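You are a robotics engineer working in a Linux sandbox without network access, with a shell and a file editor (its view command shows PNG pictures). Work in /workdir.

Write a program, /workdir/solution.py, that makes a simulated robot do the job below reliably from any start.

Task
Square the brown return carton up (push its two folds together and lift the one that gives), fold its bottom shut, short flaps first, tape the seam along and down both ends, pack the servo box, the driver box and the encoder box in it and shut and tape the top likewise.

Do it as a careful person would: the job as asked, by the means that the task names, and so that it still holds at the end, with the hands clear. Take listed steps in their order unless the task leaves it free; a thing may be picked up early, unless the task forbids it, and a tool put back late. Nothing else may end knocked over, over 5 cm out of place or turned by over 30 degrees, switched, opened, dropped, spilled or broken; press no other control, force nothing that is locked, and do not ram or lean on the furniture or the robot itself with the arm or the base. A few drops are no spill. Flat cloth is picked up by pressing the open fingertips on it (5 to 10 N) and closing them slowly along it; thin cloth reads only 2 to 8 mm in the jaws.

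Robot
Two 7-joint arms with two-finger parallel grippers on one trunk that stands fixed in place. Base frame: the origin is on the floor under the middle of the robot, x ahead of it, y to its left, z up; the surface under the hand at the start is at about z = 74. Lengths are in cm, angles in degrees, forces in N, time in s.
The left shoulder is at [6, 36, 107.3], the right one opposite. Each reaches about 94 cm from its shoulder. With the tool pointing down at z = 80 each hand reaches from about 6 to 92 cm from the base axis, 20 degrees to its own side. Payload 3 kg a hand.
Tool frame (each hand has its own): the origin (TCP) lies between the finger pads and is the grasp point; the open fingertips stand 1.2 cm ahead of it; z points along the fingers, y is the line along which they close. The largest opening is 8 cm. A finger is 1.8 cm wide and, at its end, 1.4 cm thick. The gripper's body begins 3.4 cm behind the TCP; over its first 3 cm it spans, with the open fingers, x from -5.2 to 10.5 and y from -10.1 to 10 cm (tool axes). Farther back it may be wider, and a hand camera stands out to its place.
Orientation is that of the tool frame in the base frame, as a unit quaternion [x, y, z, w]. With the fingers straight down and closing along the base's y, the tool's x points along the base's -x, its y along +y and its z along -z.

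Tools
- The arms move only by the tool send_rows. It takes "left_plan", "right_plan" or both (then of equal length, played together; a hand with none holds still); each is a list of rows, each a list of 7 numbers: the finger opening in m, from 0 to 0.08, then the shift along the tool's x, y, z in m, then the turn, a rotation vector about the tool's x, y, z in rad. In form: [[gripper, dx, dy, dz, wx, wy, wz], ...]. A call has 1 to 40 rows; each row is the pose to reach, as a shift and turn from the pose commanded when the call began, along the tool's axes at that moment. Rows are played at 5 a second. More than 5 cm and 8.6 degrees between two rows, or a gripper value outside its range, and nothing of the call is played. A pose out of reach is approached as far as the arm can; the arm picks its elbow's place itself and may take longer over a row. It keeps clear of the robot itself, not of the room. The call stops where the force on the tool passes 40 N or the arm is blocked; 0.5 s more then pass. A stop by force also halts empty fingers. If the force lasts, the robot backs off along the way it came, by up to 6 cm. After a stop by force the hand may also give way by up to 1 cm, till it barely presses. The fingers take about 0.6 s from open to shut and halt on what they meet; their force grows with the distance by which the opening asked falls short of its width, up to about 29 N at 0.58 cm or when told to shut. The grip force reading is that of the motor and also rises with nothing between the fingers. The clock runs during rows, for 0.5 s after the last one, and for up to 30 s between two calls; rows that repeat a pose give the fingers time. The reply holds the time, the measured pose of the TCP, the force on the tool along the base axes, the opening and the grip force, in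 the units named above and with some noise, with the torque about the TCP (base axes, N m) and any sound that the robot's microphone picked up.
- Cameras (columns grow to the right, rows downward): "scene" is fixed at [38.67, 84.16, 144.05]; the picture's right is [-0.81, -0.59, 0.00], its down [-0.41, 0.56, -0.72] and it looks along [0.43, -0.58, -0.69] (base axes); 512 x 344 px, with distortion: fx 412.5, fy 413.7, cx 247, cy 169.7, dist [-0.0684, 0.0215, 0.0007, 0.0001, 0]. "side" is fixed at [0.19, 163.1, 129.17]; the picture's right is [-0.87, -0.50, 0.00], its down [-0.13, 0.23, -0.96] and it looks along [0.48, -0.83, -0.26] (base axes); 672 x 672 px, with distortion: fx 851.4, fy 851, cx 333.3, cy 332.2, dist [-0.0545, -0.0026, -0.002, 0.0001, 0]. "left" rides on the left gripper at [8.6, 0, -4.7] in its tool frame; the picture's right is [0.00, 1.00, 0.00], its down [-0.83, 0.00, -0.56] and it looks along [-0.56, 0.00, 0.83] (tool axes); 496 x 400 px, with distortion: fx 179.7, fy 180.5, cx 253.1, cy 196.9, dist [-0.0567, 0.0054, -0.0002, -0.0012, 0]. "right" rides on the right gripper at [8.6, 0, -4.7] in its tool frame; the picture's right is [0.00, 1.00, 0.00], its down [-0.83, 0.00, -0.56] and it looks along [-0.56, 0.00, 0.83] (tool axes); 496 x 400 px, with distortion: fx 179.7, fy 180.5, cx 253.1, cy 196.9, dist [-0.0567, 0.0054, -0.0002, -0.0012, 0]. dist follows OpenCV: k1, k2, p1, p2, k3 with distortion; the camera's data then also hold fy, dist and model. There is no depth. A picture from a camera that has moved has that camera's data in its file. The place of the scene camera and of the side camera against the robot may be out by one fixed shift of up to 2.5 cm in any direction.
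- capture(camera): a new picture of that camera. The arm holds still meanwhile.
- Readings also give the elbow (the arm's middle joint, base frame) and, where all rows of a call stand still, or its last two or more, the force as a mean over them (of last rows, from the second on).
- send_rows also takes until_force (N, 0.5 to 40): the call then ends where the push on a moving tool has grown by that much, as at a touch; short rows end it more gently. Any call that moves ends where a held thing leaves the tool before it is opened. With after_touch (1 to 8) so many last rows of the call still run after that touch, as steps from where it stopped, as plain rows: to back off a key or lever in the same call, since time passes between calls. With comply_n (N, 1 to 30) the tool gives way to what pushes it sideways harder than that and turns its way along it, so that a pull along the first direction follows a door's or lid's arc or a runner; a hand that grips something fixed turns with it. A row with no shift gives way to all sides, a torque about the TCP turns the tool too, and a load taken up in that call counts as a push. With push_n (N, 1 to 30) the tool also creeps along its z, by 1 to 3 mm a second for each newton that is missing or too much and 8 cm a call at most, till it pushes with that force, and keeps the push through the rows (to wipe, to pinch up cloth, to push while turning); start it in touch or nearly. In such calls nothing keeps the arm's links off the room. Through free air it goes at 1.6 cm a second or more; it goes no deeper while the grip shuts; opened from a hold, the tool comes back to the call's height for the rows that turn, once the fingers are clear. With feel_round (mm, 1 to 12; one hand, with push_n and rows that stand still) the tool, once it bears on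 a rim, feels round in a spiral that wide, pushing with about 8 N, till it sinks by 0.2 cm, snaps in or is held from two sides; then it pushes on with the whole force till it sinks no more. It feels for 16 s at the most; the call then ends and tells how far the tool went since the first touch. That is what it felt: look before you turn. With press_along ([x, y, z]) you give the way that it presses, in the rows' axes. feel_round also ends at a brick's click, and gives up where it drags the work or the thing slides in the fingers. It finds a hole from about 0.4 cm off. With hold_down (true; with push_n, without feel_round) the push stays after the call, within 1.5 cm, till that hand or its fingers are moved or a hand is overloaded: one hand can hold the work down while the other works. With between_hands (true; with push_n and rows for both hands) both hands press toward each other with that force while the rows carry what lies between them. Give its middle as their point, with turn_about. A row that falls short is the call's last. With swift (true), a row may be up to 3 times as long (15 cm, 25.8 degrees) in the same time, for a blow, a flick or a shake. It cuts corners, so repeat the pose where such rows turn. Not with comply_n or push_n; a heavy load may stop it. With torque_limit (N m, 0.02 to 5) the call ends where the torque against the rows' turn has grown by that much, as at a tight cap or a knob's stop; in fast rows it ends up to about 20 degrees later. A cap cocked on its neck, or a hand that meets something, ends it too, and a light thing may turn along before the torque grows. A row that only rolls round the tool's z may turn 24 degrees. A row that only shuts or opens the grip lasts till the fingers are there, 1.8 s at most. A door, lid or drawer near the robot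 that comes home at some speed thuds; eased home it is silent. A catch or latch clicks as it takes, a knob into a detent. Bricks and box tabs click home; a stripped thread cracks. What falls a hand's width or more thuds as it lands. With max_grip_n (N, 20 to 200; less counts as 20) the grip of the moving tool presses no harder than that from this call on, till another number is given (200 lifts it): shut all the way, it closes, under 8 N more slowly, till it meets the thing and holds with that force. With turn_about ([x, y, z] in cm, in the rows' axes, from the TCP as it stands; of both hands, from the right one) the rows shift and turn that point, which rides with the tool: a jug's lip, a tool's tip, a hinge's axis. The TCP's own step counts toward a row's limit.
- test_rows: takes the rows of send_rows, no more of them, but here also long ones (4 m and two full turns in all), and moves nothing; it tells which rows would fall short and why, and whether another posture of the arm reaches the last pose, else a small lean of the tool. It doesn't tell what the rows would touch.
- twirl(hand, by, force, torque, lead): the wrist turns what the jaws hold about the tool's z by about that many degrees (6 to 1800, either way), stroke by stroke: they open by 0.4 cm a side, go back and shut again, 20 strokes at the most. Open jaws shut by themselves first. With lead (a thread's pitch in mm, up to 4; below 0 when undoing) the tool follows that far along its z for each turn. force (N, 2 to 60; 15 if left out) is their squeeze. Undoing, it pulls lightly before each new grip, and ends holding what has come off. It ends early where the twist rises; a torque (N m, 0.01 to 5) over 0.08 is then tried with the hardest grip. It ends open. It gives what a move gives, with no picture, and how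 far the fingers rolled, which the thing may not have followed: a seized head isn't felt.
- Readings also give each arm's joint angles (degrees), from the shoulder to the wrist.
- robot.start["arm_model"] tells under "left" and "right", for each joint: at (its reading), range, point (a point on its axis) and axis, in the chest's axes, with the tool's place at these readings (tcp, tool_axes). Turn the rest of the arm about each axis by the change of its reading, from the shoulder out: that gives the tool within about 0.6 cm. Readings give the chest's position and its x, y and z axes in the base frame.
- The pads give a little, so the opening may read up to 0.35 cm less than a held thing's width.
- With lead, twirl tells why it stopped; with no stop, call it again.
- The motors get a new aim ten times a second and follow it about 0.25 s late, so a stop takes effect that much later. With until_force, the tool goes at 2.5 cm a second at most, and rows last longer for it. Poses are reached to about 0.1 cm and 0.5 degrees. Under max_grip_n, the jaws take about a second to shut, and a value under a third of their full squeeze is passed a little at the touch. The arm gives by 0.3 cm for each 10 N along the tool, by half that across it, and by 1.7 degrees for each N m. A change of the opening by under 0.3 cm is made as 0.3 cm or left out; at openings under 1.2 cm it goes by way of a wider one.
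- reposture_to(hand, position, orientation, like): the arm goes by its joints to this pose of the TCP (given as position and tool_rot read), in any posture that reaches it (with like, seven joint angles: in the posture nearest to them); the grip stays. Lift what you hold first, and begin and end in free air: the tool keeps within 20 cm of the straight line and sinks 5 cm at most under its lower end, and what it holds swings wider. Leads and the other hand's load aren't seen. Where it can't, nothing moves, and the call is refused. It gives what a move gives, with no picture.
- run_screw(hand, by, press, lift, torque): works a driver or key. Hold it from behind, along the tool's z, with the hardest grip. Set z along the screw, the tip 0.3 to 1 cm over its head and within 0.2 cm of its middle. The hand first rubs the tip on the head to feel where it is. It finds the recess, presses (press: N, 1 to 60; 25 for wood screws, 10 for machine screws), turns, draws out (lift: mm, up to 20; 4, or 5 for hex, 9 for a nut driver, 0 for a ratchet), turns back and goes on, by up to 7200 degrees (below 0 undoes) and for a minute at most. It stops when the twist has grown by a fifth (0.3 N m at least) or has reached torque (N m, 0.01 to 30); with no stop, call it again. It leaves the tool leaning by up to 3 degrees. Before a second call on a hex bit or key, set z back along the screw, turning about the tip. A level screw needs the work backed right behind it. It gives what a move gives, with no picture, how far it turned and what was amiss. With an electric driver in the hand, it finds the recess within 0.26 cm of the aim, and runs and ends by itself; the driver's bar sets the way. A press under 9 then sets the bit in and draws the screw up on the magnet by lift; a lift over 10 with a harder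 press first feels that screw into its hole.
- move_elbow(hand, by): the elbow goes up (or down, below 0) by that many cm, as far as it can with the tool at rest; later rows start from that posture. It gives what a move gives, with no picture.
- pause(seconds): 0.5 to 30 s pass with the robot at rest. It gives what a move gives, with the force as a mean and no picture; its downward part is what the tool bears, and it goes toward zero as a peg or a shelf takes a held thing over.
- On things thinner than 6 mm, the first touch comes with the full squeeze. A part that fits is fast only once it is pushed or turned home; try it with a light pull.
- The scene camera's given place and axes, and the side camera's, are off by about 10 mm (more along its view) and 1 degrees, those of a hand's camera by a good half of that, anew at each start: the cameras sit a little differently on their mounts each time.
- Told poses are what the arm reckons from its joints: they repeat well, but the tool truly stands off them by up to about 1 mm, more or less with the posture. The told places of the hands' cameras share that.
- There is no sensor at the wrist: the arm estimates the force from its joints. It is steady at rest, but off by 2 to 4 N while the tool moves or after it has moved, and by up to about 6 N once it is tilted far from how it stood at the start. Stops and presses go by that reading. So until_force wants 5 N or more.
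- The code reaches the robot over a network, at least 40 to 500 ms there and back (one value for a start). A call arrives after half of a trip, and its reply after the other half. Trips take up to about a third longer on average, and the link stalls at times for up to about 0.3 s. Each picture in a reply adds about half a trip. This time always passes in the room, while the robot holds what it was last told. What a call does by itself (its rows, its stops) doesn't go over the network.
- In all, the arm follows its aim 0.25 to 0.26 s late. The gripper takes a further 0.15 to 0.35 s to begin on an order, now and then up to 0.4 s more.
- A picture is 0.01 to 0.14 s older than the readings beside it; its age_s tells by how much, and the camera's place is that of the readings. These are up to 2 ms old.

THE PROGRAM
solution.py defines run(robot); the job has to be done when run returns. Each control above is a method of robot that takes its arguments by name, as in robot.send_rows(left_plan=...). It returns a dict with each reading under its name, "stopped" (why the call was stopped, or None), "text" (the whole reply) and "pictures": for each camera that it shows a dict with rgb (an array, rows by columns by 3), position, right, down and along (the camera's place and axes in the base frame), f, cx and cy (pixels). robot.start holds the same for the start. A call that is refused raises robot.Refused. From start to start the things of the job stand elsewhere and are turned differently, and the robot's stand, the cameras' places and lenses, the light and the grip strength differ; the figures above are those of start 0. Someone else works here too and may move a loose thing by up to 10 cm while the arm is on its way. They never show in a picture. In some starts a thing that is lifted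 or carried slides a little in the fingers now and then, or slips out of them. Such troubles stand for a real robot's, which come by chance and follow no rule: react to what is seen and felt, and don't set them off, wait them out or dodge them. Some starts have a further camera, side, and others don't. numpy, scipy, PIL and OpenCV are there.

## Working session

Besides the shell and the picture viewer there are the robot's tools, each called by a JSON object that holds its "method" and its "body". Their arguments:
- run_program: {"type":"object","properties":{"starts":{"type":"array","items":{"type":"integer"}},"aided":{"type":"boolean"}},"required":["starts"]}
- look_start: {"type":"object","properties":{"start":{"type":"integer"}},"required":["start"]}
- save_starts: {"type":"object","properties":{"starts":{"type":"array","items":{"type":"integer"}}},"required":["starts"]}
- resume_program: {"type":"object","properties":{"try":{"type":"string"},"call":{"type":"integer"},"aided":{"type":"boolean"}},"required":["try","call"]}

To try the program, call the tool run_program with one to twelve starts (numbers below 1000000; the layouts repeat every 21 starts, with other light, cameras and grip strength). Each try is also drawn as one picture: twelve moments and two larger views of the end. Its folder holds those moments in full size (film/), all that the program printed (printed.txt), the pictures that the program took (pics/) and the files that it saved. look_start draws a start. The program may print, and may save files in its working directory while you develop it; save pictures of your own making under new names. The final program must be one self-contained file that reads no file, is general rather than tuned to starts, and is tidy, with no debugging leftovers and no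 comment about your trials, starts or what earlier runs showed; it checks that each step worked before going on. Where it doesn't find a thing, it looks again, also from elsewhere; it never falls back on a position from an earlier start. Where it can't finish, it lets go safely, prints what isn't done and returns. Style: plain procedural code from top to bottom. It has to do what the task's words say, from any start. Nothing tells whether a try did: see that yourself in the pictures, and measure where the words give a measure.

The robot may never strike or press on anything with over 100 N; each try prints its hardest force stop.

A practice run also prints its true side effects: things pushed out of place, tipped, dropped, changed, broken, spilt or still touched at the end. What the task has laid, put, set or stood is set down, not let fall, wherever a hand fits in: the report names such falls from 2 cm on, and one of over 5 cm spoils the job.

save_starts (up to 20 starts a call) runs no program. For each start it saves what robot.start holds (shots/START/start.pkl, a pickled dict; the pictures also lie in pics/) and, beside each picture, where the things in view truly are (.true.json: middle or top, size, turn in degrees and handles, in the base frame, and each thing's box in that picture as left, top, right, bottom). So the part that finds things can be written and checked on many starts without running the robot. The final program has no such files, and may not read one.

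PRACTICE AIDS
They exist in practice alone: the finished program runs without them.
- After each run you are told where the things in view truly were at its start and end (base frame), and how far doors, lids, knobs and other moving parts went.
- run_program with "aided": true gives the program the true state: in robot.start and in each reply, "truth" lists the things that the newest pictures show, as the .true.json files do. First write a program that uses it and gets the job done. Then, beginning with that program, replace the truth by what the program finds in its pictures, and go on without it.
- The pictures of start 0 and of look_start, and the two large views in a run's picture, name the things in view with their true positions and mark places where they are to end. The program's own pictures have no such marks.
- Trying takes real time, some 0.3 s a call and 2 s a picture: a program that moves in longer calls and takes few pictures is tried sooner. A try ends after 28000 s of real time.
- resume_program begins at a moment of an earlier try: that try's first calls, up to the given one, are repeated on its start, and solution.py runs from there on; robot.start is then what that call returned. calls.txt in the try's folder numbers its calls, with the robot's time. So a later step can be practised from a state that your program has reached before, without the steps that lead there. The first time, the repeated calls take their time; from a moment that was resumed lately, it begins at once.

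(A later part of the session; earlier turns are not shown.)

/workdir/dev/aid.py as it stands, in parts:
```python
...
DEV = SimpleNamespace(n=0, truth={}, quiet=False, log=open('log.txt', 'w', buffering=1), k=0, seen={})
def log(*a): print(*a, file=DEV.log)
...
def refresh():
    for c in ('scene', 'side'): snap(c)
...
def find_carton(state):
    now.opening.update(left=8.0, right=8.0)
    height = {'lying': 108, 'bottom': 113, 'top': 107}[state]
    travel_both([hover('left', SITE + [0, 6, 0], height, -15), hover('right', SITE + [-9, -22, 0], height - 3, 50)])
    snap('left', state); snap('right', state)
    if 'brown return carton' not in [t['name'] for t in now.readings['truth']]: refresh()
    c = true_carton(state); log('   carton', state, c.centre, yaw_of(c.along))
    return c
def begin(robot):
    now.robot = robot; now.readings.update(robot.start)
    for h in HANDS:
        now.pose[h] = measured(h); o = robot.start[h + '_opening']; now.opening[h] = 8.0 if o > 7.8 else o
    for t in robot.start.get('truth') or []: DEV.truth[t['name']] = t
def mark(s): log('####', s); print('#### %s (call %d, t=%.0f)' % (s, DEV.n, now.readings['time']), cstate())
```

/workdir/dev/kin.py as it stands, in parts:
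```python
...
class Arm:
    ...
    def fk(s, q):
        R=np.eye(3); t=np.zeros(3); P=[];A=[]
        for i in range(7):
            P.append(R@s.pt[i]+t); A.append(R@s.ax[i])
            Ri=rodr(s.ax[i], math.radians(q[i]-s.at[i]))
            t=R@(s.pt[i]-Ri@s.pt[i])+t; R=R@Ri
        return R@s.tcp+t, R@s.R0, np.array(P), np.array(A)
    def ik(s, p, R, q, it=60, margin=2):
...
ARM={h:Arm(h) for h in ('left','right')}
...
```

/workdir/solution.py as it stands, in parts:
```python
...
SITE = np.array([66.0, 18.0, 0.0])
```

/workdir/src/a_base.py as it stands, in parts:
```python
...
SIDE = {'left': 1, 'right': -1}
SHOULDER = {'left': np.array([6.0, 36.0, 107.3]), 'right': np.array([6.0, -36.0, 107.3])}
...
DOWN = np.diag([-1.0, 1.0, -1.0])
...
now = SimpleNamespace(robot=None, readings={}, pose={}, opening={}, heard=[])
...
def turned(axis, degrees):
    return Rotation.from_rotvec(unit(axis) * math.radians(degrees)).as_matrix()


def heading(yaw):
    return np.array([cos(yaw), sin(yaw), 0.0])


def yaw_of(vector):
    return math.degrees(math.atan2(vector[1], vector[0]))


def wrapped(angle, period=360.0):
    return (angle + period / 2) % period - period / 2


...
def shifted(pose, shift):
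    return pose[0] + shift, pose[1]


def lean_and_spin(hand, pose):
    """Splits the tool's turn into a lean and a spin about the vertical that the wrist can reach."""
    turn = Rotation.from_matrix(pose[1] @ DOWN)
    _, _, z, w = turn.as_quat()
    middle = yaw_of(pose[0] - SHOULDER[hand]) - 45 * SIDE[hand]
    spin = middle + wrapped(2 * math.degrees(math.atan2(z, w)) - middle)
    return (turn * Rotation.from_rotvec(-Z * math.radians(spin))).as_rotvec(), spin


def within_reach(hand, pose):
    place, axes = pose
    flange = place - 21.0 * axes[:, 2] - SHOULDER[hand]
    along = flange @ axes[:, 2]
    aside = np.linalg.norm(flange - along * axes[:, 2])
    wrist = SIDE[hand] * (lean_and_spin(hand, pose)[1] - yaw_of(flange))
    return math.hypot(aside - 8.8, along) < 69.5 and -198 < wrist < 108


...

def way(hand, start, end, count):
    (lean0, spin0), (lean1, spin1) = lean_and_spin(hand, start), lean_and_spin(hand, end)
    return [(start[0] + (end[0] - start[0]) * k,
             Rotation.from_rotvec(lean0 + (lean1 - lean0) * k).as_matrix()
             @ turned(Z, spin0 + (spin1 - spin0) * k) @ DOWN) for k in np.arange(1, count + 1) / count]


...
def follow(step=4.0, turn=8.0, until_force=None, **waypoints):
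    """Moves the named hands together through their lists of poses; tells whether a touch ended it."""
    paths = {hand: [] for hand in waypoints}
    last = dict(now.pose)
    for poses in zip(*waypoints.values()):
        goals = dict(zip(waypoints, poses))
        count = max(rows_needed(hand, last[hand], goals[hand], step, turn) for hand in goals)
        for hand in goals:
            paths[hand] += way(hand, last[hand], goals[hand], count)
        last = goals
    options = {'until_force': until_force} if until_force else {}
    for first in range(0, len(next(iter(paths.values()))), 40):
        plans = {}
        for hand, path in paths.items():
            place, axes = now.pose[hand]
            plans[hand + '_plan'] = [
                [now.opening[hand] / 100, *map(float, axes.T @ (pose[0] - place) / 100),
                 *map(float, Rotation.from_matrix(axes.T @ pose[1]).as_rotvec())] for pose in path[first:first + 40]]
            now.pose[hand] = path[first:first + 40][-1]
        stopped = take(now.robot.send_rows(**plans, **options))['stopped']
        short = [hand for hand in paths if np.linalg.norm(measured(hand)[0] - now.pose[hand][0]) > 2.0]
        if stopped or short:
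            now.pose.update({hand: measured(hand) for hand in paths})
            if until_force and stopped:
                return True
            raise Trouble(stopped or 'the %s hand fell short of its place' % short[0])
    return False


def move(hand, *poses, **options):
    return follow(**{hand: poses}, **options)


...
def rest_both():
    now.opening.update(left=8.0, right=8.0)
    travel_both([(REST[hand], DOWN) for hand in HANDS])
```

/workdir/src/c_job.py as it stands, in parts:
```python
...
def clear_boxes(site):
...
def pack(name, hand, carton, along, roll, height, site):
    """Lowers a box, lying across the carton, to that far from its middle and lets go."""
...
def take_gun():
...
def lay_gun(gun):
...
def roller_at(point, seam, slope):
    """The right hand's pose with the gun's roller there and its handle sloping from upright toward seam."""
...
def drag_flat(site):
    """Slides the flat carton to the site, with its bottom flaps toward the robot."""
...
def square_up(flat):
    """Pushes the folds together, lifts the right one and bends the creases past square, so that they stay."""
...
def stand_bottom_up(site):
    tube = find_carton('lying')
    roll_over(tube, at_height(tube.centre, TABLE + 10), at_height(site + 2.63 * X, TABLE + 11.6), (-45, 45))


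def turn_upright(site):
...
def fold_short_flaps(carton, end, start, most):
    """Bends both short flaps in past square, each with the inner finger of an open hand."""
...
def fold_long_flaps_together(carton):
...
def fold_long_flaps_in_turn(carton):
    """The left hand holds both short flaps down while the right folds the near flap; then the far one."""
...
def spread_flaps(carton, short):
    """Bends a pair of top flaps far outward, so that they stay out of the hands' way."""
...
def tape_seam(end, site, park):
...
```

```bash
cd /workdir; python3 - <<'E'
import re
s=open('src/a_base.py').read()
old=s[s.index('def lean_and_spin'):s.index('def within_reach')]
new='''def lean_and_spin(hand, pose, wrist=-45.0):
    """Splits the tool's turn into a lean and a spin about the vertical, with the last joint near that angle."""
    turn = Rotation.from_matrix(pose[1] @ DOWN)
    _, _, z, w = turn.as_quat()
    near = yaw_of(pose[0] - SHOULDER[hand]) + wrist * SIDE[hand]
    spin = near + wrapped(2 * math.degrees(math.atan2(z, w)) - near)
    return (turn * Rotation.from_rotvec(-Z * math.radians(spin))).as_rotvec(), spin


'''
s=s.replace(old,new)
old=s[s.index('def way('):s.index('    options = {')]
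new='''def corners(hand, poses):
    """Place, lean and spin, as one vector, of the present pose and of each of the given ones."""
    lean, spin = lean_and_spin(hand, now.pose[hand], now.readings[hand + '_joint angles'][6])
    vectors = [np.r_[now.pose[hand][0], lean, spin]]
    for pose in poses:
        lean, within_range = lean_and_spin(hand, pose)
        change = wrapped(within_range - spin)
        spin = spin + change if abs(change) < 30 else within_range
        vectors.append(np.r_[pose[0], lean, spin])
    return np.array(vectors)


def follow(step=4.0, turn=8.0, until_force=None, **waypoints):
    """Moves the named hands together through their lists of poses; tells whether a touch ended it."""
    ways = {hand: corners(hand, poses) for hand, poses in waypoints.items()}
    legs = np.diff(list(ways.values()), axis=1)
    turns = np.degrees(np.linalg.norm(legs[..., 3:6], axis=2)) + abs(legs[..., 6])
    counts = np.maximum(np.linalg.norm(legs[..., :3], axis=2) / step, turns / turn).max(axis=0)
    counts = np.maximum(1, np.ceil(counts - 1e-6)).astype(int)
    paths = {}
    for hand, way in ways.items():
        rows = np.vstack([np.linspace(way[i], way[i + 1], count + 1)[1:] for i, count in enumerate(counts)])
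        paths[hand] = [(row[:3], Rotation.from_rotvec(row[3:6]).as_matrix() @ turned(Z, row[6]) @ DOWN) for row in rows]
'''
s=s.replace(old,new)
s=s.replace("for first in range(0, len(next(iter(paths.values()))), 40):","for first in range(0, counts.sum(), 40):")
open('src/a_base.py','w').write(s)
E
cat > dev/drv.py <<'E'
def run(robot):
    begin(robot); DEV.n = N0
    site = SITE
    park = SimpleNamespace(centre=np.array([site[0] + 13, -7.5, 0]), yaw=0.0)
    def park_gun():
        take_gun(); move('right', shifted(now.pose['right'], 2 * Z), step=0.5); lay_gun(park)
    stages = [
        ('clear', lambda: (rest_both(), clear_boxes(site))),
        ('park', park_gun),
        ('drag', lambda: drag_flat(site)),
        ('square', lambda: square_up(drag_flat(site))),
        ('stand', lambda: stand_bottom_up(site)),
        ('short', lambda: fold_short_flaps(find_carton('bottom'), 'bottom', 0, 170)),
        ('long', lambda: fold_long_flaps_together(find_carton('bottom'))),
        ('tape', lambda: tape_seam('bottom', site, park)),
        ('upright', lambda: turn_upright(site)),
        ('spread1', lambda: spread_flaps(find_carton('top'), False)),
        ('spread2', lambda: spread_flaps(find_carton('top'), True)),
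        ('servo', lambda: pack('servo box', 'left', find_carton('top'), 5.3, 22, 3.7, site)),
        ('driver', lambda: pack('driver box', 'left', find_carton('top'), -5.7, -25, 3.3, site)),
        ('encoder', lambda: pack('encoder box', 'right', find_carton('top'), -0.9, -3, 3.9, site)),
        ('short2', lambda: fold_short_flaps(find_carton('top'), 'top', -75, 120)),
        ('long2', lambda: fold_long_flaps_in_turn(find_carton('top'))),
        ('tape2', lambda: tape_seam('top', site, park)),
    ]
    names = [n for n, _ in stages]
    try:
        for n, f in stages[names.index(FROM):names.index(TO) + 1]:
            f(); mark(n)
    except Trouble as e:
        print('TROUBLE', e)
    refresh()
E
cat > dev/go <<'E'
#!/bin/sh
# go FROM TO N0 [sitex]
cd /workdir; cat src/a_base.py src/c_job.py dev/aid.py dev/drv.py > solution.py
echo "FROM, TO, N0 = '$1', '$2', $3; SITE = np.array([${4:-66.0}, 18.0, 0.0])" >> solution.py
python3 -c "import ast;ast.parse(open('/workdir/solution.py').read())"
E
chmod +x dev/go; dev/go stand long 50; sed -n 48,54p runs/040_start6/calls.txt | cut -c1-150
```

```text
48 108.4 s send_rows
49 112.8 s send_rows
50 115.3 s send_rows
51 122.2 s send_rows
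52 122.7 s capture
53 123.3 s capture
54 130.4 s send_rows
```

{"method": "resume_program", "body": {"try": "040_start6", "call": 50, "aided": true}}

```text
start 6: the program ran to its end; ended at 198 s after 30 calls; force stops 0; side effects: none; picture: runs/041_start6/film.png
truly, at the start (base frame, cm): brown return carton middle [73.8, 34.0, 74.2], turned -99.0 degrees; servo box middle [65.6, 67.5, 76.1], turned 174.0 degrees; brown return carton inside top [69.9, 34.6, 81.3], turned -99.0 degrees; driver box middle [84.7, 67.3, 75.5], turned -116.0 degrees; encoder box middle [74.3, -18.6, 75.7], turned 60.0 degrees; brown return carton right bottom flap middle [63.5, 18.5, 74.4], turned to -0.0 degrees (shut 90.0, open 0.0); brown return carton back bottom flap middle [63.5, 21.5, 75.1], turned to 0.0 degrees (shut 90.0, open 0.0); brown return carton back wall middle [71.6, 20.2, 75.1], turned to 178.0 degrees (shut 90.0, open 0.0); brown return carton back top flap middle [79.6, 18.9, 75.1], turned to 0.0 degrees (shut 90.0, open 0.0); brown return carton front bottom flap middle [65.8, 35.3, 74.2], turned to 0.0 degrees (shut 90.0, open 0.0); red tape gun middle [82.2, -1.8, 76.9], turned 3.0 degrees; brown return carton left bottom flap middle [66.6, 38.2, 74.8], turned to 0.0 degrees (shut 90.0, open 0.0)
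truly, at the end (base frame, cm): brown return carton middle [59.1, 18.3, 85.6], turned -91.0 degrees; servo box middle [65.6, 67.5, 76.1], turned 174.0 degrees; brown return carton inside top [66.3, 18.2, 89.6], turned -91.0 degrees; driver box middle [84.7, 67.3, 75.5], turned -116.0 degrees; encoder box middle [63.0, -18.4, 75.7], turned 0.0 degrees; brown return carton front bottom flap middle [61.2, 18.3, 93.1], turned to 35.4 degrees (shut 90.0, open 0.0); brown return carton back bottom flap middle [71.2, 18.0, 93.0], turned to 39.3 degrees (shut 90.0, open 0.0); brown return carton left bottom flap middle [66.4, 24.8, 90.1], turned to 85.3 degrees (shut 90.0, open 0.0); brown return carton right bottom flap middle [66.2, 11.5, 90.1], turned to 85.8 degrees (shut 90.0, open 0.0); brown return carton back wall middle [73.5, 18.0, 85.6], turned to 90.3 degrees (shut 90.0, open 0.0); brown return carton left wall middle [66.5, 28.3, 85.6], turned to 89.7 degrees (shut 90.0, open 0.0); brown return carton right wall middle [66.1, 8.0, 85.6], turned to 89.7 degrees (shut 90.0, open 0.0); brown return carton front top flap middle [59.1, 18.3, 77.5], turned to -0.3 degrees (shut 90.0, open 0.0); brown return carton back top flap middle [73.4, 18.0, 77.5], turned to 1.5 degrees (shut 90.0, open 0.0); brown return carton left top flap middle [66.5, 28.3, 77.9], turned to 0.0 degrees (shut 90.0, open 0.0); brown return carton right top flap middle [66.1, 8.0, 77.9], turned to -0.0 degrees (shut 90.0, open 0.0)
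truly, parts that move: brown return carton right bottom flap turns from 90 (shut) to 0 (open) degrees: -0 at the start, -0 to 155.7 on the way, 85.8 at the end; brown return carton back bottom flap turns from 90 (shut) to 0 (open) degrees: 0 at the start, 0 to 78.6 on the way, 39.3 at the end; brown return carton back wall turns from 90 (shut) to 0 (open) degrees: 178 at the start, 45 to 178 on the way, 90.3 at the end; brown return carton back top flap turns from 90 (shut) to 0 (open) degrees: 0 at the start, 0 to 2.3 on the way, 1.5 at the end; brown return carton front bottom flap turns from 90 (shut) to 0 (open) degrees: 0 at the start, 0 to 70.8 on the way, 35.4 at the end; brown return carton left bottom flap turns from 90 (shut) to 0 (open) degrees: 0 at the start, 0 to 160.4 on the way, 85.3 at the end; brown return carton left wall turns from 90 (shut) to 0 (open) degrees: 2 at the start, 2 to 135 on the way, 89.7 at the end; brown return carton left top flap turns from 90 (shut) to 0 (open) degrees: 0 at the start, 0 to 0 on the way, 0 at the end
#### stand (call 63, t=149) C58.8,18.2,85.6 y-90 t90 lw=89
#### short (call 70, t=176) C58.8,18.4,85.6 y-91 t90 lb=85 lw=89 rb=83
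#### long (call 78, t=196) C59.1,18.3,85.6 y-91 t90 bb=39 fb=35 lb=85 lw=90 rb=86
```

```bash
cd /workdir; cut -c1-200 runs/041_start6/log.txt | sed 's/<run[^ ]*//' | tail -26; dev/go tape upright 80
```

```text
54 t130 roll_over:445<stand_bottom_up:464 L66.0,32.5,96.1 F-1,-2,0 o4.0 R66.1,2.2,96.2 F-2,-2,5 o4.00 | C66.2,17.4,74.2 y-90 t0 lw=81  
55 t132 roll_over:446<stand_bottom_up:464 L66.0,31.5,84.0 F-0,-2,0 o4.0 R66.1,3.3,84.1 F-4,-3,2 o4.00 | C66.2,17.4,74.2 y-90 t0 lw=81  
56 t134 roll_over:447<stand_bottom_up:464 L66.0,29.8,84.0 F-1,-2,-1 o4.0 R66.1,4.9,84.1 F-1,-3,3 o4.00 | C66.1,18.6,74.2 y-90 t0 lw=81  
57 t136 roll_over:450<stand_bottom_up:464 L66.0,29.2,84.1 F-1,2,-0 o4.0 R66.3,5.6,84.2 F-0,-6,5 o4.05 | C66.1,18.4,74.2 y-89 t0 lw=85  
58 t137 roll_over:450<stand_bottom_up:464 L66.0,29.1,84.1 F-1,5,-0 o4.0 R66.3,5.7,84.3 F-0,-8,6 o4.05 | C66.2,17.8,74.2 y-89 t0 lw=88  
59 t138 roll_over:450<stand_bottom_up:464 L66.1,29.1,84.1 F-1,8,-0 o4.0 R66.4,5.8,84.3 F-2,-12,8 o4.05 | C66.2,17.8,74.2 y-89 t0 lw=88  
60 t144 roll_over:455<stand_bottom_up:464 L68.7,29.6,86.7 F-1,5,-0 o4.0 R69.0,6.3,86.7 F-0,-11,3 o4.00 | C58.8,18.0,86.8 y-90 t90 lw=90  
61 t145 roll_over:457<stand_bottom_up:464 L68.7,29.6,85.6 F-1,5,-0 o4.0 R69.1,6.3,85.7 F-2,-12,2 o4.00 | C58.9,18.0,85.7 y-90 t90 lw=90  
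62 t147 roll_over:458<stand_bottom_up:464 L68.7,32.2,85.7 F-2,-3,-0 o4.0 R68.8,3.9,85.7 F-3,0,2 o4.00 | C58.8,18.2,85.6 y-90 t90 lw=89  
63 t149 roll_over:459<stand_bottom_up:464 L68.7,33.7,99.7 F-1,-2,-1 o4.0 R68.8,2.4,99.7 F-2,-2,3 o4.00 | C58.8,18.2,85.6 y-90 t90 lw=89  
#### stand
64 t157 find_carton:741<<lambda>:764 L66.0,24.1,113.0 F-0,0,-1 o8.0 R57.0,-4.1,110.1 F-1,-0,3 o8.00 | C58.8,18.2,85.6 y-90 t90 lw=89  
   carton bottom [65.98 18.2   0.  ] 90.0
67 t162 fold_short_flaps:516<<lambda>:764 L65.9,35.9,93.5 F0,-2,0 o8.0 R66.0,0.6,93.5 F-1,-0,0 o8.00 | C58.8,18.2,85.6 y-90 t90 lw=89  
68 t169 fold_short_flaps:517<<lambda>:764 L66.0,31.1,88.0 F1,-5,-0 o8.0 R66.0,5.3,88.0 F-1,5,2 o8.00 | C58.8,18.2,85.6 y-91 t90 lb=160 lw=90 rb=156  
69 t174 fold_short_flaps:518<<lambda>:764 L66.0,30.5,92.2 F-0,-1,-0 o8.0 R66.0,5.8,92.1 F-1,1,1 o8.00 | C58.8,18.4,85.6 y-91 t90 lb=85 lw=89 rb=83  
70 t176 fold_short_flaps:519<<lambda>:764 L65.9,30.5,100.2 F0,-1,-0 o8.0 R66.0,5.8,100.2 F-3,-2,2 o8.00 | C58.8,18.4,85.6 y-91 t90 lb=85 lw=89 rb=83  
#### short
71 t179 find_carton:741<<lambda>:765 L66.0,24.0,113.0 F1,-0,-2 o8.0 R57.0,-4.0,110.0 F-2,-0,1 o8.00 | C58.8,18.4,85.6 y-91 t90 lb=85 lw=89 rb=83  
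   carton bottom [65.98 18.27  0.  ] 89.0
74 t186 fold_long_flaps_together:533<<lambda>:765 L76.0,18.1,96.6 F-1,-2,-0 o8.0 R55.3,18.5,95.7 F-0,-3,2 o8.00 | C58.8,18.4,85.6 y-91 t90 lb=85 lw=89 rb=83  
75 t189 fold_long_flaps_together:534<<lambda>:765 L71.0,18.2,95.2 F4,0,5 o8.0 R60.4,18.5,94.5 F-3,0,6 o8.00 | C58.7,18.4,85.6 y-91 t90 bb=40 fb=40 lb=86 lw=90 rb=86  
76 t192 fold_long_flaps_together:535<<lambda>:765 L70.0,18.2,92.4 F-6,-1,10 o8.0 R61.3,18.5,92.8 F3,2,13 o7.98 | C59.0,18.4,85.6 y-91 t90 bb=79 bt=2 fb=71 lb=89 lw=90 rb=89  
77 t195 fold_long_flaps_together:536<<lambda>:765 L71.8,18.2,95.9 F2,-0,-1 o8.0 R59.8,18.4,94.9 F0,-3,0 o8.00 | C59.1,18.3,85.6 y-91 t90 bb=39 fb=35 lb=85 lw=90 rb=86  
78 t196 fold_long_flaps_together:537<<lambda>:765 L71.8,18.2,101.8 F1,-1,-1 o8.0 R59.8,18.4,100.9 F-0,0,-0 o8.00 | C59.1,18.3,85.6 y-91 t90 bb=39 fb=35 lb=85 lw=90 rb=86  
#### long
```

{"method": "resume_program", "body": {"try": "041_start6", "call": 80, "aided": true}}

```text
start 6: the program ran to its end; ended at 243 s after 17 calls; force stops 0; side effects: pk carton back bottom is still touched; pk carton front bottom is still touched; pk gun is still touched; picture: runs/042_start6/film.png
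truly, at the start (base frame, cm): brown return carton middle [73.8, 34.0, 74.2], turned -99.0 degrees; servo box middle [65.6, 67.5, 76.1], turned 174.0 degrees; brown return carton inside top [69.9, 34.6, 81.3], turned -99.0 degrees; driver box middle [84.7, 67.3, 75.5], turned -116.0 degrees; encoder box middle [74.3, -18.6, 75.7], turned 60.0 degrees; brown return carton right bottom flap middle [63.5, 18.5, 74.4], turned to -0.0 degrees (shut 90.0, open 0.0); brown return carton back bottom flap middle [63.5, 21.5, 75.1], turned to 0.0 degrees (shut 90.0, open 0.0); brown return carton back wall middle [71.6, 20.2, 75.1], turned to 178.0 degrees (shut 90.0, open 0.0); brown return carton back top flap middle [79.6, 18.9, 75.1], turned to 0.0 degrees (shut 90.0, open 0.0); brown return carton front bottom flap middle [65.8, 35.3, 74.2], turned to 0.0 degrees (shut 90.0, open 0.0); red tape gun middle [82.2, -1.8, 76.9], turned 3.0 degrees; brown return carton left bottom flap middle [66.6, 38.2, 74.8], turned to 0.0 degrees (shut 90.0, open 0.0)
truly, at the end (base frame, cm): brown return carton middle [66.9, -4.8, 85.6], turned -18.0 degrees; servo box middle [65.6, 67.5, 76.1], turned 174.0 degrees; brown return carton inside top [69.2, 2.0, 89.6], turned -18.0 degrees; driver box middle [84.7, 67.3, 75.5], turned -116.0 degrees; encoder box middle [63.0, -18.4, 75.7], turned 0.0 degrees; brown return carton left bottom flap middle [62.7, 4.4, 89.8], turned to 89.5 degrees (shut 90.0, open 0.0); brown return carton left wall middle [59.2, 5.4, 85.6], turned to 92.4 degrees (shut 90.0, open 0.0); red tape gun middle [89.1, -1.0, 107.2], turned 142.0 degrees; brown return carton back bottom flap middle [69.8, 5.7, 90.7], turned to 82.4 degrees (shut 90.0, open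 0.0); brown return carton front bottom flap middle [68.0, -1.4, 90.6], turned to 82.4 degrees (shut 90.0, open 0.0); brown return carton back wall middle [70.9, 9.1, 85.6], turned to 87.6 degrees (shut 90.0, open 0.0); brown return carton right bottom flap middle [75.1, -0.1, 89.8], turned to 89.5 degrees (shut 90.0, open 0.0); brown return carton left top flap middle [59.3, 5.4, 77.9], turned to 0.0 degrees (shut 90.0, open 0.0); brown return carton back top flap middle [70.9, 9.2, 77.5], turned to -1.6 degrees (shut 90.0, open 0.0); brown return carton front top flap middle [67.1, -4.2, 77.5], turned to 9.0 degrees (shut 90.0, open 0.0); brown return carton right wall middle [78.6, -1.1, 85.6], turned to 92.4 degrees (shut 90.0, open 0.0)
truly, parts that move: brown return carton right bottom flap turns from 90 (shut) to 0 (open) degrees: -0 at the start, -0 to 155.7 on the way, 89.5 at the end; brown return carton back bottom flap turns from 90 (shut) to 0 (open) degrees: 0 at the start, 0 to 82.7 on the way, 82.4 at the end; brown return carton back wall turns from 90 (shut) to 0 (open) degrees: 178 at the start, 87.6 to 178 on the way, 87.6 at the end; brown return carton back top flap turns from 90 (shut) to 0 (open) degrees: 0 at the start, -2.2 to 2.3 on the way, -1.6 at the end; brown return carton front bottom flap turns from 90 (shut) to 0 (open) degrees: 0 at the start, 0 to 82.6 on the way, 82.4 at the end; brown return carton left bottom flap turns from 90 (shut) to 0 (open) degrees: 0 at the start, 0 to 160.4 on the way, 89.5 at the end; brown return carton left wall turns from 90 (shut) to 0 (open) degrees: 80.8 at the start, 80.8 to 92.5 on the way, 92.4 at the end; brown return carton left top flap turns from 90 (shut) to 0 (open) degrees: 0 at the start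, 0 to 0 on the way, 0 at the end
TROUBLE the right hand fell short of its place
```

```bash
cd /workdir; cat > dev/lg <<'E'
#!/bin/sh
# lg [n] : tail of the newest log
d=$(ls -d /workdir/runs/* | tail -1); [ -n "$2" ] && d=$(ls -d /workdir/runs/$2*)
sed -e 's/<<lambda>:[0-9]*//' -e 's/stopped in row \([0-9]*\) (\([a-z]*\) hand): the force on the tool changed.*/touch@\1/' -e 's/:[0-9]*<[a-z_]*:/:/' $d/log.txt | cut -c1-${W:-190} | tail -${1:-20}
E
chmod +x dev/lg; dev/lg 22
```

```text
81 t204 find_carton:639 L66.1,24.1,113.0 F0,-2,-1 o8.0 R57.1,-4.0,110.1 F-1,-0,1 o8.00 | C59.1,18.3,85.6 y-91 t90 bb=39 fb=35 lb=85 lw=90 rb=86  
   carton bottom [66.28 18.17  0.  ] 89.0
84 t208 find_gun:324 L66.0,24.1,113.1 F1,-2,-1 o8.0 R74.2,-0.5,96.0 F-1,-0,3 o8.00 | C59.1,18.3,85.6 y-91 t90 bb=39 fb=35 lb=85 lw=90 rb=86  
86 t211 take_gun:640 L66.0,24.1,113.1 F0,-1,-2 o8.0 R74.7,-9.3,83.0 F-0,-1,2 o4.99 | C59.1,18.3,85.6 y-91 t90 bb=39 fb=35 lb=85 lw=90 rb=86  
87 t213 take_gun:640 L66.0,24.1,113.0 F1,-0,-2 o8.0 R74.7,-9.4,76.9 F-0,-1,3 o4.99 | C59.1,18.3,85.6 y-91 t90 bb=39 fb=35 lb=85 lw=90 rb=86  
88 t214 set_jaws:329 L66.0,24.1,113.1 F0,-0,-2 o8.0 R74.7,-9.4,76.9 F-1,-0,2 o2.21 | C59.1,18.3,85.6 y-91 t90 bb=39 fb=35 lb=85 lw=90 rb=86 [red t 79.0,-7.6,76.9 y0 t0]  
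89 t216 tape_seam:641 L66.0,24.0,113.1 F1,-0,-2 o8.0 R74.6,-9.4,79.9 F-1,0,-5 o2.21 | C59.1,18.3,85.6 y-91 t90 bb=39 fb=35 lb=85 lw=90 rb=86 [red t 79.0,-7.7,79.6 y0 t3]  
90 t220 tape_seam:642 L66.0,24.0,113.0 F1,-1,-2 o8.0 R66.0,-21.9,104.0 F-1,-1,-4 o2.21 | C59.1,18.3,85.6 y-91 t90 bb=39 fb=35 lb=85 lw=90 rb=86 [red t 70.4,-20.2,103.7 y0 t3]  
91 t224 slide_carton:644 L66.4,25.8,97.2 F0,-3,0 o8.0 R66.0,-21.9,104.1 F-1,-2,-3 o2.21 | C59.1,18.3,85.6 y-91 t90 bb=39 fb=35 lb=85 lw=90 rb=86 [red t 70.3,-20.2,103.8 y0 t3]  
92 t227 slide_carton:644 L66.5,25.9,92.4 F2,-2,17 o7.9 R65.9,-22.0,104.1 F-1,-1,-3 o2.21 | C59.0,18.3,85.6 y-91 t90 bb=79 fb=81 lb=89 lw=90 rb=89  
93 t232 slide_carton:644 L61.5,4.8,92.2 F-3,3,10 o8.0 R66.0,-21.9,104.1 F0,-1,-1 o2.21 | C66.8,-4.7,85.6 y-19 t90 bb=83 bt=-2 fb=83 ft=9 lb=90 lw=92 rb=90  
94 t239 run_tape:645 L61.6,4.7,92.2 F-1,2,10 o8.0 R80.3,0.7,113.9 F-4,-2,-2 o2.21 | C66.9,-4.8,85.6 y-18 t90 bb=82 bt=-2 fb=82 ft=9 lb=90 lw=92 rb=90 [red t 83.4,0.3,110.5 y-5 t92]  
95 t241 roll:615 L61.6,4.7,92.2 F-1,2,10 o8.0 R87.7,-1.0,111.6 F-3,-2,-2 o2.21 | C66.9,-4.8,85.6 y-18 t90 bb=82 bt=-2 fb=82 ft=9 lb=90 lw=92 rb=90 [red t 89.1,-1.0,107.1 y141 t92]  
   >> right hand out of reach, approached as far as the arm can: row 6 (row 6: the arm is stretched; short by 0.6 cm and 2.0 degrees)
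   limit? right [10.1, 69.7, 15.2, 24.7, 60.9, 62.8, 98.6]
```

View /workdir/runs/042_start6/film.png

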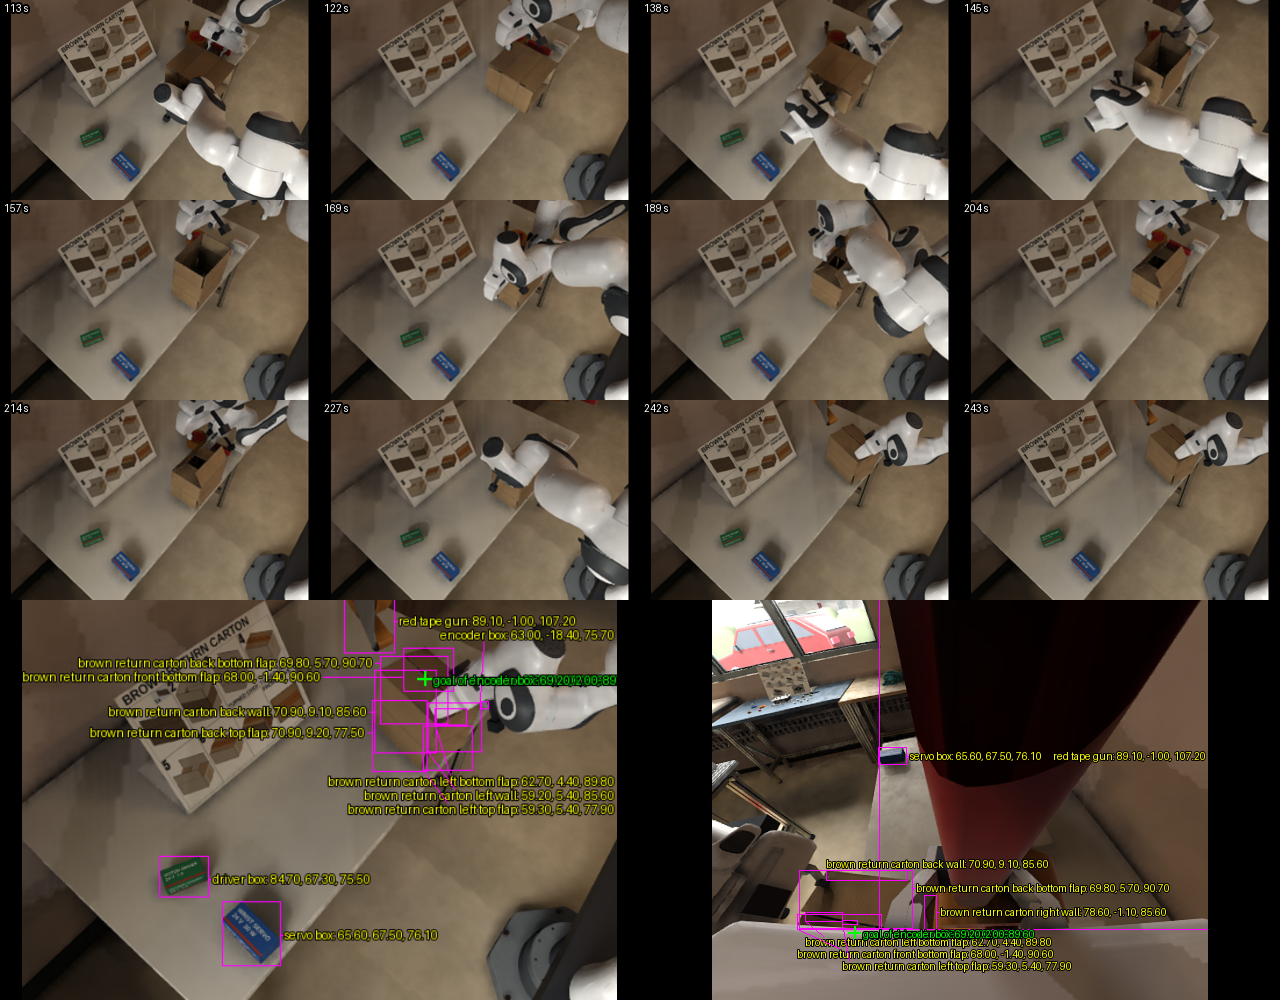

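```bash
cd /workdir; cat > dev/off.py <<'E'
exec(open('/workdir/dev/kin.py').read())
import types, glob
S = types.ModuleType('S')
exec(''.join(open(f).read() for f in sorted(glob.glob('/workdir/src/*.py'))), S.__dict__)
np.set_printoptions(precision=1, suppress=True, linewidth=170)
E
cat > /tmp/t1.py <<'E'
exec(open('/workdir/dev/off.py').read())
for top in (90.57, 84.4):
  for site,yaw in (((69,3),168),((67,3),168)):
    print('== top',top,site,yaw)
    seam=S.heading(yaw); mid=np.array([*site,top]); wall=11.47
    q=np.array([10,50,15,70,60,62,98.])
    for x,z,sl in [(-wall-3,5,20),(-wall-2.0,0,0),(-wall-1.5,-3,-10),(-wall-1.2,-6.2,-20),(-wall+.5,-6.2,-20),(-wall+.5,-.5,-20),(-wall+.4,1,-20),(-wall+.7,1.9,-15),(-9.3,1.9,0),(0,.8,10),(10,.8,10),(wall+.9,1,58),(wall-.6,-1.3,82),(wall-.6,-7,88),(wall+9.4,-7,88),(wall+7.4,5,70)]:
        p,R=S.roller_at(mid+x*seam+z*S.Z,seam,sl)
        q,e,a=ARM['right'].ik(p,R,q); P=ARM['right'].fk(q)[2]
        print('%5.1f %4.1f %3d'%(x,z,sl),p,'err %.1f %.1f'%(e,a),q.round(0),S.within_reach('right',(p,R)))
    break
E
python3 /tmp/t1.py; grep -n "lam\|def " dev/e2[0-9].py 2>/dev/null | head -0; ls dev
```

```text
== top 90.57 (69, 3) 168
-14.5  5.0  20 [ 80.2   0.6 114. ] err 0.0 0.0 [10. 36. 12. 77. 83. 48. 52.] True
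-13.5  0.0   0 [ 85.5  -0.6 108.9] err 0.0 0.0 [12. 54.  5. 54. 79. 59. 78.] False
-13.0 -3.0 -10 [ 88.1  -1.1 105. ] err 5.1 5.1 [ 7. 76. 28. 30. 51. 61. 99.] False
-12.7 -6.2 -20 [ 90.7  -1.7 100.4] err 14.8 15.2 [  5.  85.  44.  30.  31.  66. 111.] False
-11.0 -6.2 -20 [ 89.   -1.3 100.4] err 20.6 20.9 [  9.  88.  34.  30.  42.  68. 111.] False
-11.0 -0.5 -20 [ 89.   -1.3 106.1] err 3.3 3.2 [  4.  74.  35.  30.  44.  63. 110.] False
-11.1  1.0 -20 [ 89.1  -1.3 107.6] err 21.2 21.6 [  9.  83.  33.  30.  41.  69. 117.] False
-10.8  1.9 -15 [ 87.4  -1.  109.3] err 3.4 3.5 [  7.  71.  26.  30.  52.  63. 106.] False
 -9.3  1.9   0 [ 81.5   0.3 110.8] err 0.0 0.0 [10. 43. 11. 70. 80. 54. 73.] False
  0.0  0.8  10 [ 69.2   2.9 110. ] err 0.0 0.0 [ 13.  22.  12. 102.  96.  47.  48.] False
 10.0  0.8  10 [ 59.4   5.  110. ] err 0.0 0.0 [ 21.   9.   9. 118. 107.  45.  41.] False
 12.4  1.0  58 [ 43.5   8.4 104.2] err 0.0 0.0 [ 39.  -1.   7. 141. 152.  45. -41.] True
 10.9 -1.3  82 [41.1  8.9 95.2] err 0.0 0.0 [ 27.  12.  19. 145. 161.  65. -79.] True
 10.9 -7.0  88 [40.5  9.  87.7] err 0.0 0.0 [ -17.   48.   55.  140.  148.   62. -116.] True
 20.9 -7.0  88 [30.8 11.1 87.7] err 0.0 0.0 [ -22.   66.   62.  147.  151.   64. -139.] True
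 18.9  5.0  70 [ 34.8  10.2 105.1] err 1.2 9.3 [-53.  26. 107. 147. 162.  42. -89.] True
== top 84.4 (69, 3) 168
-14.5  5.0  20 [ 80.2   0.6 107.8] err 0.0 0.0 [ 9. 40. 15. 78. 86. 47. 45.] True
-13.5  0.0   0 [ 85.5  -0.6 102.7] err 0.0 0.0 [12. 58.  7. 55. 80. 57. 73.] False
-13.0 -3.0 -10 [88.1 -1.1 98.9] err 7.4 7.4 [ 7. 82. 31. 30. 48. 60. 96.] False
-12.7 -6.2 -20 [90.7 -1.7 94.3] err 11.2 11.7 [  2.  89.  53.  30.  25.  64. 107.] False
-11.0 -6.2 -20 [89.  -1.3 94.3] err 10.6 10.6 [  6.  87.  37.  30.  41.  63. 104.] False
-11.0 -0.5 -20 [ 89.   -1.3 100. ] err 20.5 20.9 [  9.  88.  37.  30.  40.  67. 111.] False
-11.1  1.0 -20 [ 89.1  -1.3 101.5] err 4.7 4.8 [  3.  79.  39.  30.  40.  63. 108.] False
-10.8  1.9 -15 [ 87.4  -1.  103.1] err 0.2 0.2 [ 9. 73. 16. 30. 64. 63. 99.] False
 -9.3  1.9   0 [ 81.5   0.3 104.6] err 0.0 0.0 [10. 46. 11. 71. 83. 54. 67.] False
  0.0  0.8  10 [ 69.2   2.9 103.9] err 0.0 0.0 [ 11.  27.  15. 102.  99.  47.  40.] False
 10.0  0.8  10 [ 59.4   5.  103.9] err 0.0 0.0 [ 18.  15.  13. 119. 111.  46.  32.] False
 12.4  1.0  58 [43.5  8.4 98. ] err 0.0 0.0 [ 34.   7.  10. 142. 154.  53. -47.] True
 10.9 -1.3  82 [41.1  8.9 89.1] err 0.0 0.0 [ -5.  33.  46. 142. 154.  65. -97.] True
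 10.9 -7.0  88 [40.5  9.  81.5] err 0.0 0.0 [ -16.   61.   50.  135.  141.   62. -122.] True
 20.9 -7.0  88 [30.8 11.1 81.5] err 0.0 0.0 [ -14.   69.   52.  142.  145.   70. -135.] True
 18.9  5.0  70 [34.8 10.2 98.9] err 0.9 5.3 [ -36.   40.   85.  148.  162.   48. -104.] True
aid.py
cam.py
drv.py
e1.py
e10.py
e11.py
e12.py
e13.py
e14.py
e15.py
e16.py
e17.py
e18.py
e19.py
e2.py
e20.py
e21.py
e22.py
e23.py
e3.py
e4.py
e5.py
e6.py
e7.py
e8.py
e9.py
go
kin.py
layouts.pkl
lg
lib0.py
mk
off.py
plotlay.py
r1.py
r2.py
t.py
v.py
```

```bash
cd /workdir; grep -n "def gun_\|def roll\|def tape" -A14 dev/lib0.py | head -70; for r in 027 028 029 030 031 032 033 034; do echo "== $r"; d=$(ls -d runs/$r*); awk '/^def run\(/,0' $d/solution.py | grep -n "lam\|-20\|-15" | cut -c1-170 | head -6; done
```

```text
102:def gun_R(s, lam):
103-    a = math.radians(lam)
104-    u = -(math.cos(a) * Z + math.sin(a) * s); v = -(math.cos(a) * s - math.sin(a) * Z)
105-    return np.column_stack([u, v, np.cross(u, v)])
106:def gun_tool(roller, s, lam):
107-    Rt = gun_R(s, lam) @ st.gun_rel[1].T
108-    return np.array(roller, float) - Rt @ (st.gun_rel[0] + st.gun_rel[1] @ ROLLER), Rt
109:def gun_true_rel(h):
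110-    """in-hand pose from truth, assuming swivel about the tool's y only"""
111-    g = T('red tape gun'); p, R = meas(h)
112-    c = R.T @ (np.array(g['centre']) - p); hd = R.T @ (np.array(g['handles'][0]) - p)
113-    return c, hd
114-def Fv(h): return np.array(st.last[h + '_force'], float)
115-def parts():
116-    return {t['name'][20:]: t for t in st.last.get('truth') or [] if t['name'].startswith('brown return carton')}
117-def turn_over(G, a, half, G2, r0, r1, gam=25, op=4.0, lift=5, F=7):
118-    """squeeze at G +- half*a, roll about a from r0 to r1, set down with the grip point at G2"""
119-    g = math.radians(gam); Rm = {h: frame(-sg * a * math.cos(g) - Z * math.sin(g), Z) for h, sg in (('left', 1), ('right', -1))}
120-    def pose(Gp, w, r):
121-        return [tipat(Gp + sg * a * (w + 0.9 * math.sin(g)), rot(a, r) @ Rm[h]) for h, sg in (('left', 1), ('right', -1))]
122-    st.grip['left'] = st.grip['right'] = op
123-    go2(*pose(G + 14 * Z, half + 4, r0)); go2(*pose(G, half + 3, r0)); go2(*pose(G, half + 1, r0), step=1)
--
156:def gun_from_truth(h='right'):
157-    c, hd = gun_true_rel(h); sw = math.degrees(math.atan2(c[2] - hd[2], hd[0] - c[0]))
158-    st.gun_rel = (c, rot(Y, sw) @ np.column_stack([-X, Y, -Z])); print('gun rel', c, hd, 'swivel %.1f' % sw)
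159-def yaw_of(v): return math.degrees(math.atan2(v[1], v[0]))
160-def look(h, eye, target, upv, name=None):
161-    go(h, *cam_pose(np.array(eye, float), np.array(target, float), upv)); return snap(h, name)
== 027
6:    go(H, *gun_tool(C - 14 * s + 3 * Z, s, -15)); show(); snap('side'); gun_from_truth()
7:    go(H, *gun_tool(C - 13 * s - 4.5 * Z, s, -20)); show(); snap('side'); snap('right')
12:        go(H, *gun_tool(C - d * s - 4.5 * Z, s, -20))
16:        go(H, *gun_tool(C - d * s + z * Z, s, -20), step=0.5); df('z %.1f' % z)
20:        go(H, *gun_tool(C - (d - r) * s - 0.2 * Z + r * (-s * math.cos(math.radians(t)) + Z * math.sin(math.radians(t))), s, -20 + t / 6), step=0.5); df('t %d' % t)
== 028
8:    def mv(x, z, lam, step=0.6):
9:        go(H, *gun_tool(C + x * s + z * Z, s, lam), step=step, turn=4); return df('x %.1f z %.1f l %d' % (x, z, lam))
10:    mv(-11.1, 0, -20); mv(-11.1, 1.0, -20); mv(-10.8, 1.9, -15); mv(-9.3, 1.9, -10); snap('side')
== 029
== 030
11:    def mv(x, z, lam, step=0.6):
12:        go(H, *gun_tool(C + x * s + z * Z, s, lam), step=step, turn=4); return df('x %.1f z %.1f l %d' % (x, z, lam))
== 031
== 032
== 033
== 034
8:    def mv(x, z, lam, step=0.6):
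9:        b = np.array([x, z, lam]); n = int(max(np.hypot(*(b - st.at)[:2]) / step, abs(lam - st.at[2]) / 5)) + 1
11:        return df('x %.1f z %.1f l %d' % (x, z, lam))
```

```bash
cd /workdir; awk '/^def run\(/,0' runs/027*/solution.py | cut -c1-200; cut -c1-200 runs/027*/printed.txt | head -14; awk '/^def run\(/,0' runs/034*/solution.py | cut -c1-200
```

```text
def run(robot):
    init(robot); st.grip['right'] = 0; H = 'right'; snap('side'); gun_from_truth()
    C = np.array([68.0, 7.5, 90.6]); s = rot(Z, 155) @ X; w = np.cross(Z, s)
    go('left', st.cmd['left'][0] - 0.5 * Z, step=0.3); cstate('press')
    go(H, *gun_tool(C - 15 * s + 6 * Z - 6 * w * -1, s, 30)); show()
    go(H, *gun_tool(C - 14 * s + 3 * Z, s, -15)); show(); snap('side'); gun_from_truth()
    go(H, *gun_tool(C - 13 * s - 4.5 * Z, s, -20)); show(); snap('side'); snap('right')
    F0 = np.array(took(robot.pause(seconds=1))[H + '_force'])
    def df(tag):
        F = Fv(H) - F0; cstate('%s Fs %.1f Fw %.1f Fz %.1f op %.2f' % (tag, F @ s, F @ w, F[2], st.last['right_opening'])); return F
    for d in np.arange(12.2, 9.5, -0.3):
        go(H, *gun_tool(C - d * s - 4.5 * Z, s, -20))
        if -df('d %.1f' % d) @ s > 4: break
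    snap('side'); snap('right')
    for z in (-3.5, -2.5, -1.5, -0.5):
        go(H, *gun_tool(C - d * s + z * Z, s, -20), step=0.5); df('z %.1f' % z)
    snap('side'); snap('right')
    r = 0.9
    for t in (30, 60, 90):
        go(H, *gun_tool(C - (d - r) * s - 0.2 * Z + r * (-s * math.cos(math.radians(t)) + Z * math.sin(math.radians(t))), s, -20 + t / 6), step=0.5); df('t %d' % t)
    for x in (8, 6, 4):
        go(H, *gun_tool(C - x * s + 0.7 * Z, s, -5), step=0.5); df('x %.1f' % x)
    snap('side'); snap('right'); snap('scene'); snap('left'); show()
gun rel [-4.12  1.8   1.11] [ 4.89 -0.02 -1.22] swivel 14.5
press C[65.0, 1.0, 85.6] y-25 t90 bbf=86 fbf=86 ftf=9 lbf=90 lw=91 rbf=90 | FL [-2.6, 2.5, 14.1] FR [-0.4, -0.5, -3.7]
 l t=393.9 p [61.06, 10.9, 91.98] F [-1.3, 1.6, 13.4] M [0.08, 0.12, 0.23] op 7.94 gf 0.0 q [24.0, 16.7, -2.4, 134.3, -19.1, -1.5, 19.2]
 r t=393.9 p [73.59, -1.74, 113.71] F [-3.2, -1.5, -2.7] M [0.26, 0.11, -0.37] op 2.21 gf 28.2 q [9.2, 19.9, 16.5, 99.7, 107.6, 32.1, 24.6]
 l t=396.1 p [61.08, 10.91, 91.96] F [-1.0, 1.8, 12.5] M [0.11, 0.06, 0.21] op 7.92 gf 0.1 q [24.0, 16.8, -2.3, 134.3, -19.1, -1.6, 19.2]
 r t=396.1 p [87.87, -1.81, 109.94] F [-1.3, -3.0, -5.2] M [0.27, 0.03, -0.27] op 2.21 gf 27.7 q [11.0, 53.4, 9.7, 53.7, 77.5, 48.0, 95.3]
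gun rel [-4.01  1.66  1.1 ] [ 5.04 -0.08 -1.3 ] swivel 14.9
 l t=398.2 p [61.08, 10.91, 91.96] F [-0.7, 2.2, 12.5] M [0.08, 0.08, 0.22] op 7.92 gf 0.1 q [24.0, 16.8, -2.4, 134.3, -19.1, -1.6, 19.2]
 r t=398.2 p [88.3, -1.91, 101.65] F [-1.8, -1.4, -1.4] M [0.0, 0.14, -0.49] op 2.21 gf 28.2 q [9.9, 61.3, 11.5, 50.9, 79.1, 48.9, 94.4]
d 12.2 Fs -0.8 Fw -0.6 Fz 1.0 op 2.21 C[65.1, 1.0, 85.6] y-25 t90 bbf=87 fbf=87 lbf=90 lw=91 rbf=90 rw=91 | FL [-1.1, 1.9, 12.6] FR [-0.4, -1.7, -0.7]
d 11.9 Fs -1.1 Fw -0.6 Fz 1.6 op 2.21 C[65.1, 1.0, 85.6] y-25 t90 bbf=87 fbf=87 lbf=90 lw=91 rbf=90 rw=91 | FL [-0.8, 1.7, 12.6] FR [-0.1, -1.8, -0.1]
d 11.6 Fs 0.2 Fw -0.1 Fz 1.4 op 2.21 C[65.1, 1.0, 85.6] y-25 t90 bbf=87 fbf=87 lbf=90 lw=91 rbf=90 rw=91 | FL [-0.9, 1.7, 12.5] FR [-1.5, -1.7, -0.3]
d 11.3 Fs -2.9 Fw -1.0 Fz 1.7 op 2.21 C[65.1, 1.0, 85.6] y-25 t90 bbf=87 fbf=87 lbf=90 lw=91 rbf=90 rw=91 | FL [-1.9, 1.9, 13.2] FR [1.7, -2.2, 0.0]
d 11.0 Fs -4.5 Fw -1.9 Fz 1.5 op 2.21 C[65.1, 1.0, 85.6] y-25 t90 bbf=87 fbf=87 lbf=90 lw=91 rbf=90 rw=91 | FL [-1.3, 1.9, 12.4] FR [3.5, -2.1, -0.2]
def run(robot):
    init(robot); st.grip['right'] = 0; st.grip['left'] = 8; H = 'right'
    c = np.array([-4.1, 1.7, 1.12]); st.gun_rel = (c, rot(Y, 14.6) @ np.column_stack([-X, Y, -Z]))
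    C = np.array([69.3, 3.0, 90.6]); s = rot(Z, 168) @ X; w = np.cross(Z, s)
    F0 = np.array([-1, -1.4, -1]); st.at = np.array([10.4, 0.6, 10.])
    def df(tag):
        F = Fv(H) - F0; M = np.array(st.last['right_moment']); print('%s Fs %.1f Fw %.1f Fz %.1f Mw %.2f op %.2f' % (tag, F @ s, F @ w, F[2], M @ w, st.last['right_opening']), st.last['right_joint ang
    def mv(x, z, lam, step=0.6):
        b = np.array([x, z, lam]); n = int(max(np.hypot(*(b - st.at)[:2]) / step, abs(lam - st.at[2]) / 5)) + 1
        play({H: [gun_tool(C + q[0] * s + q[1] * Z, s, q[2]) for q in np.linspace(st.at, b, n + 1)[1:]]}); st.at = b
        return df('x %.1f z %.1f l %d' % (x, z, lam))
    mv(11.5, 1.6, 10); mv(12.2, 1, 58); mv(12.2, -1.3, 58); F0 = Fv(H)
    for x in np.arange(11.8, 10, -0.25):
        if mv(x, -1.3, 58) @ s > 5: break
    mv(x - 0.2, -1.3, 58)
    for l in (62, 66, 70, 75, 80): mv(x, -1.3, l)
    mv(x, -3.3, 80); mv(x, -3.3, 90); mv(x, -5.5, 90); mv(x, -7.5, 90); snap('side')
    for k in range(1, 10): mv(x + k, -7.5, 90)
```

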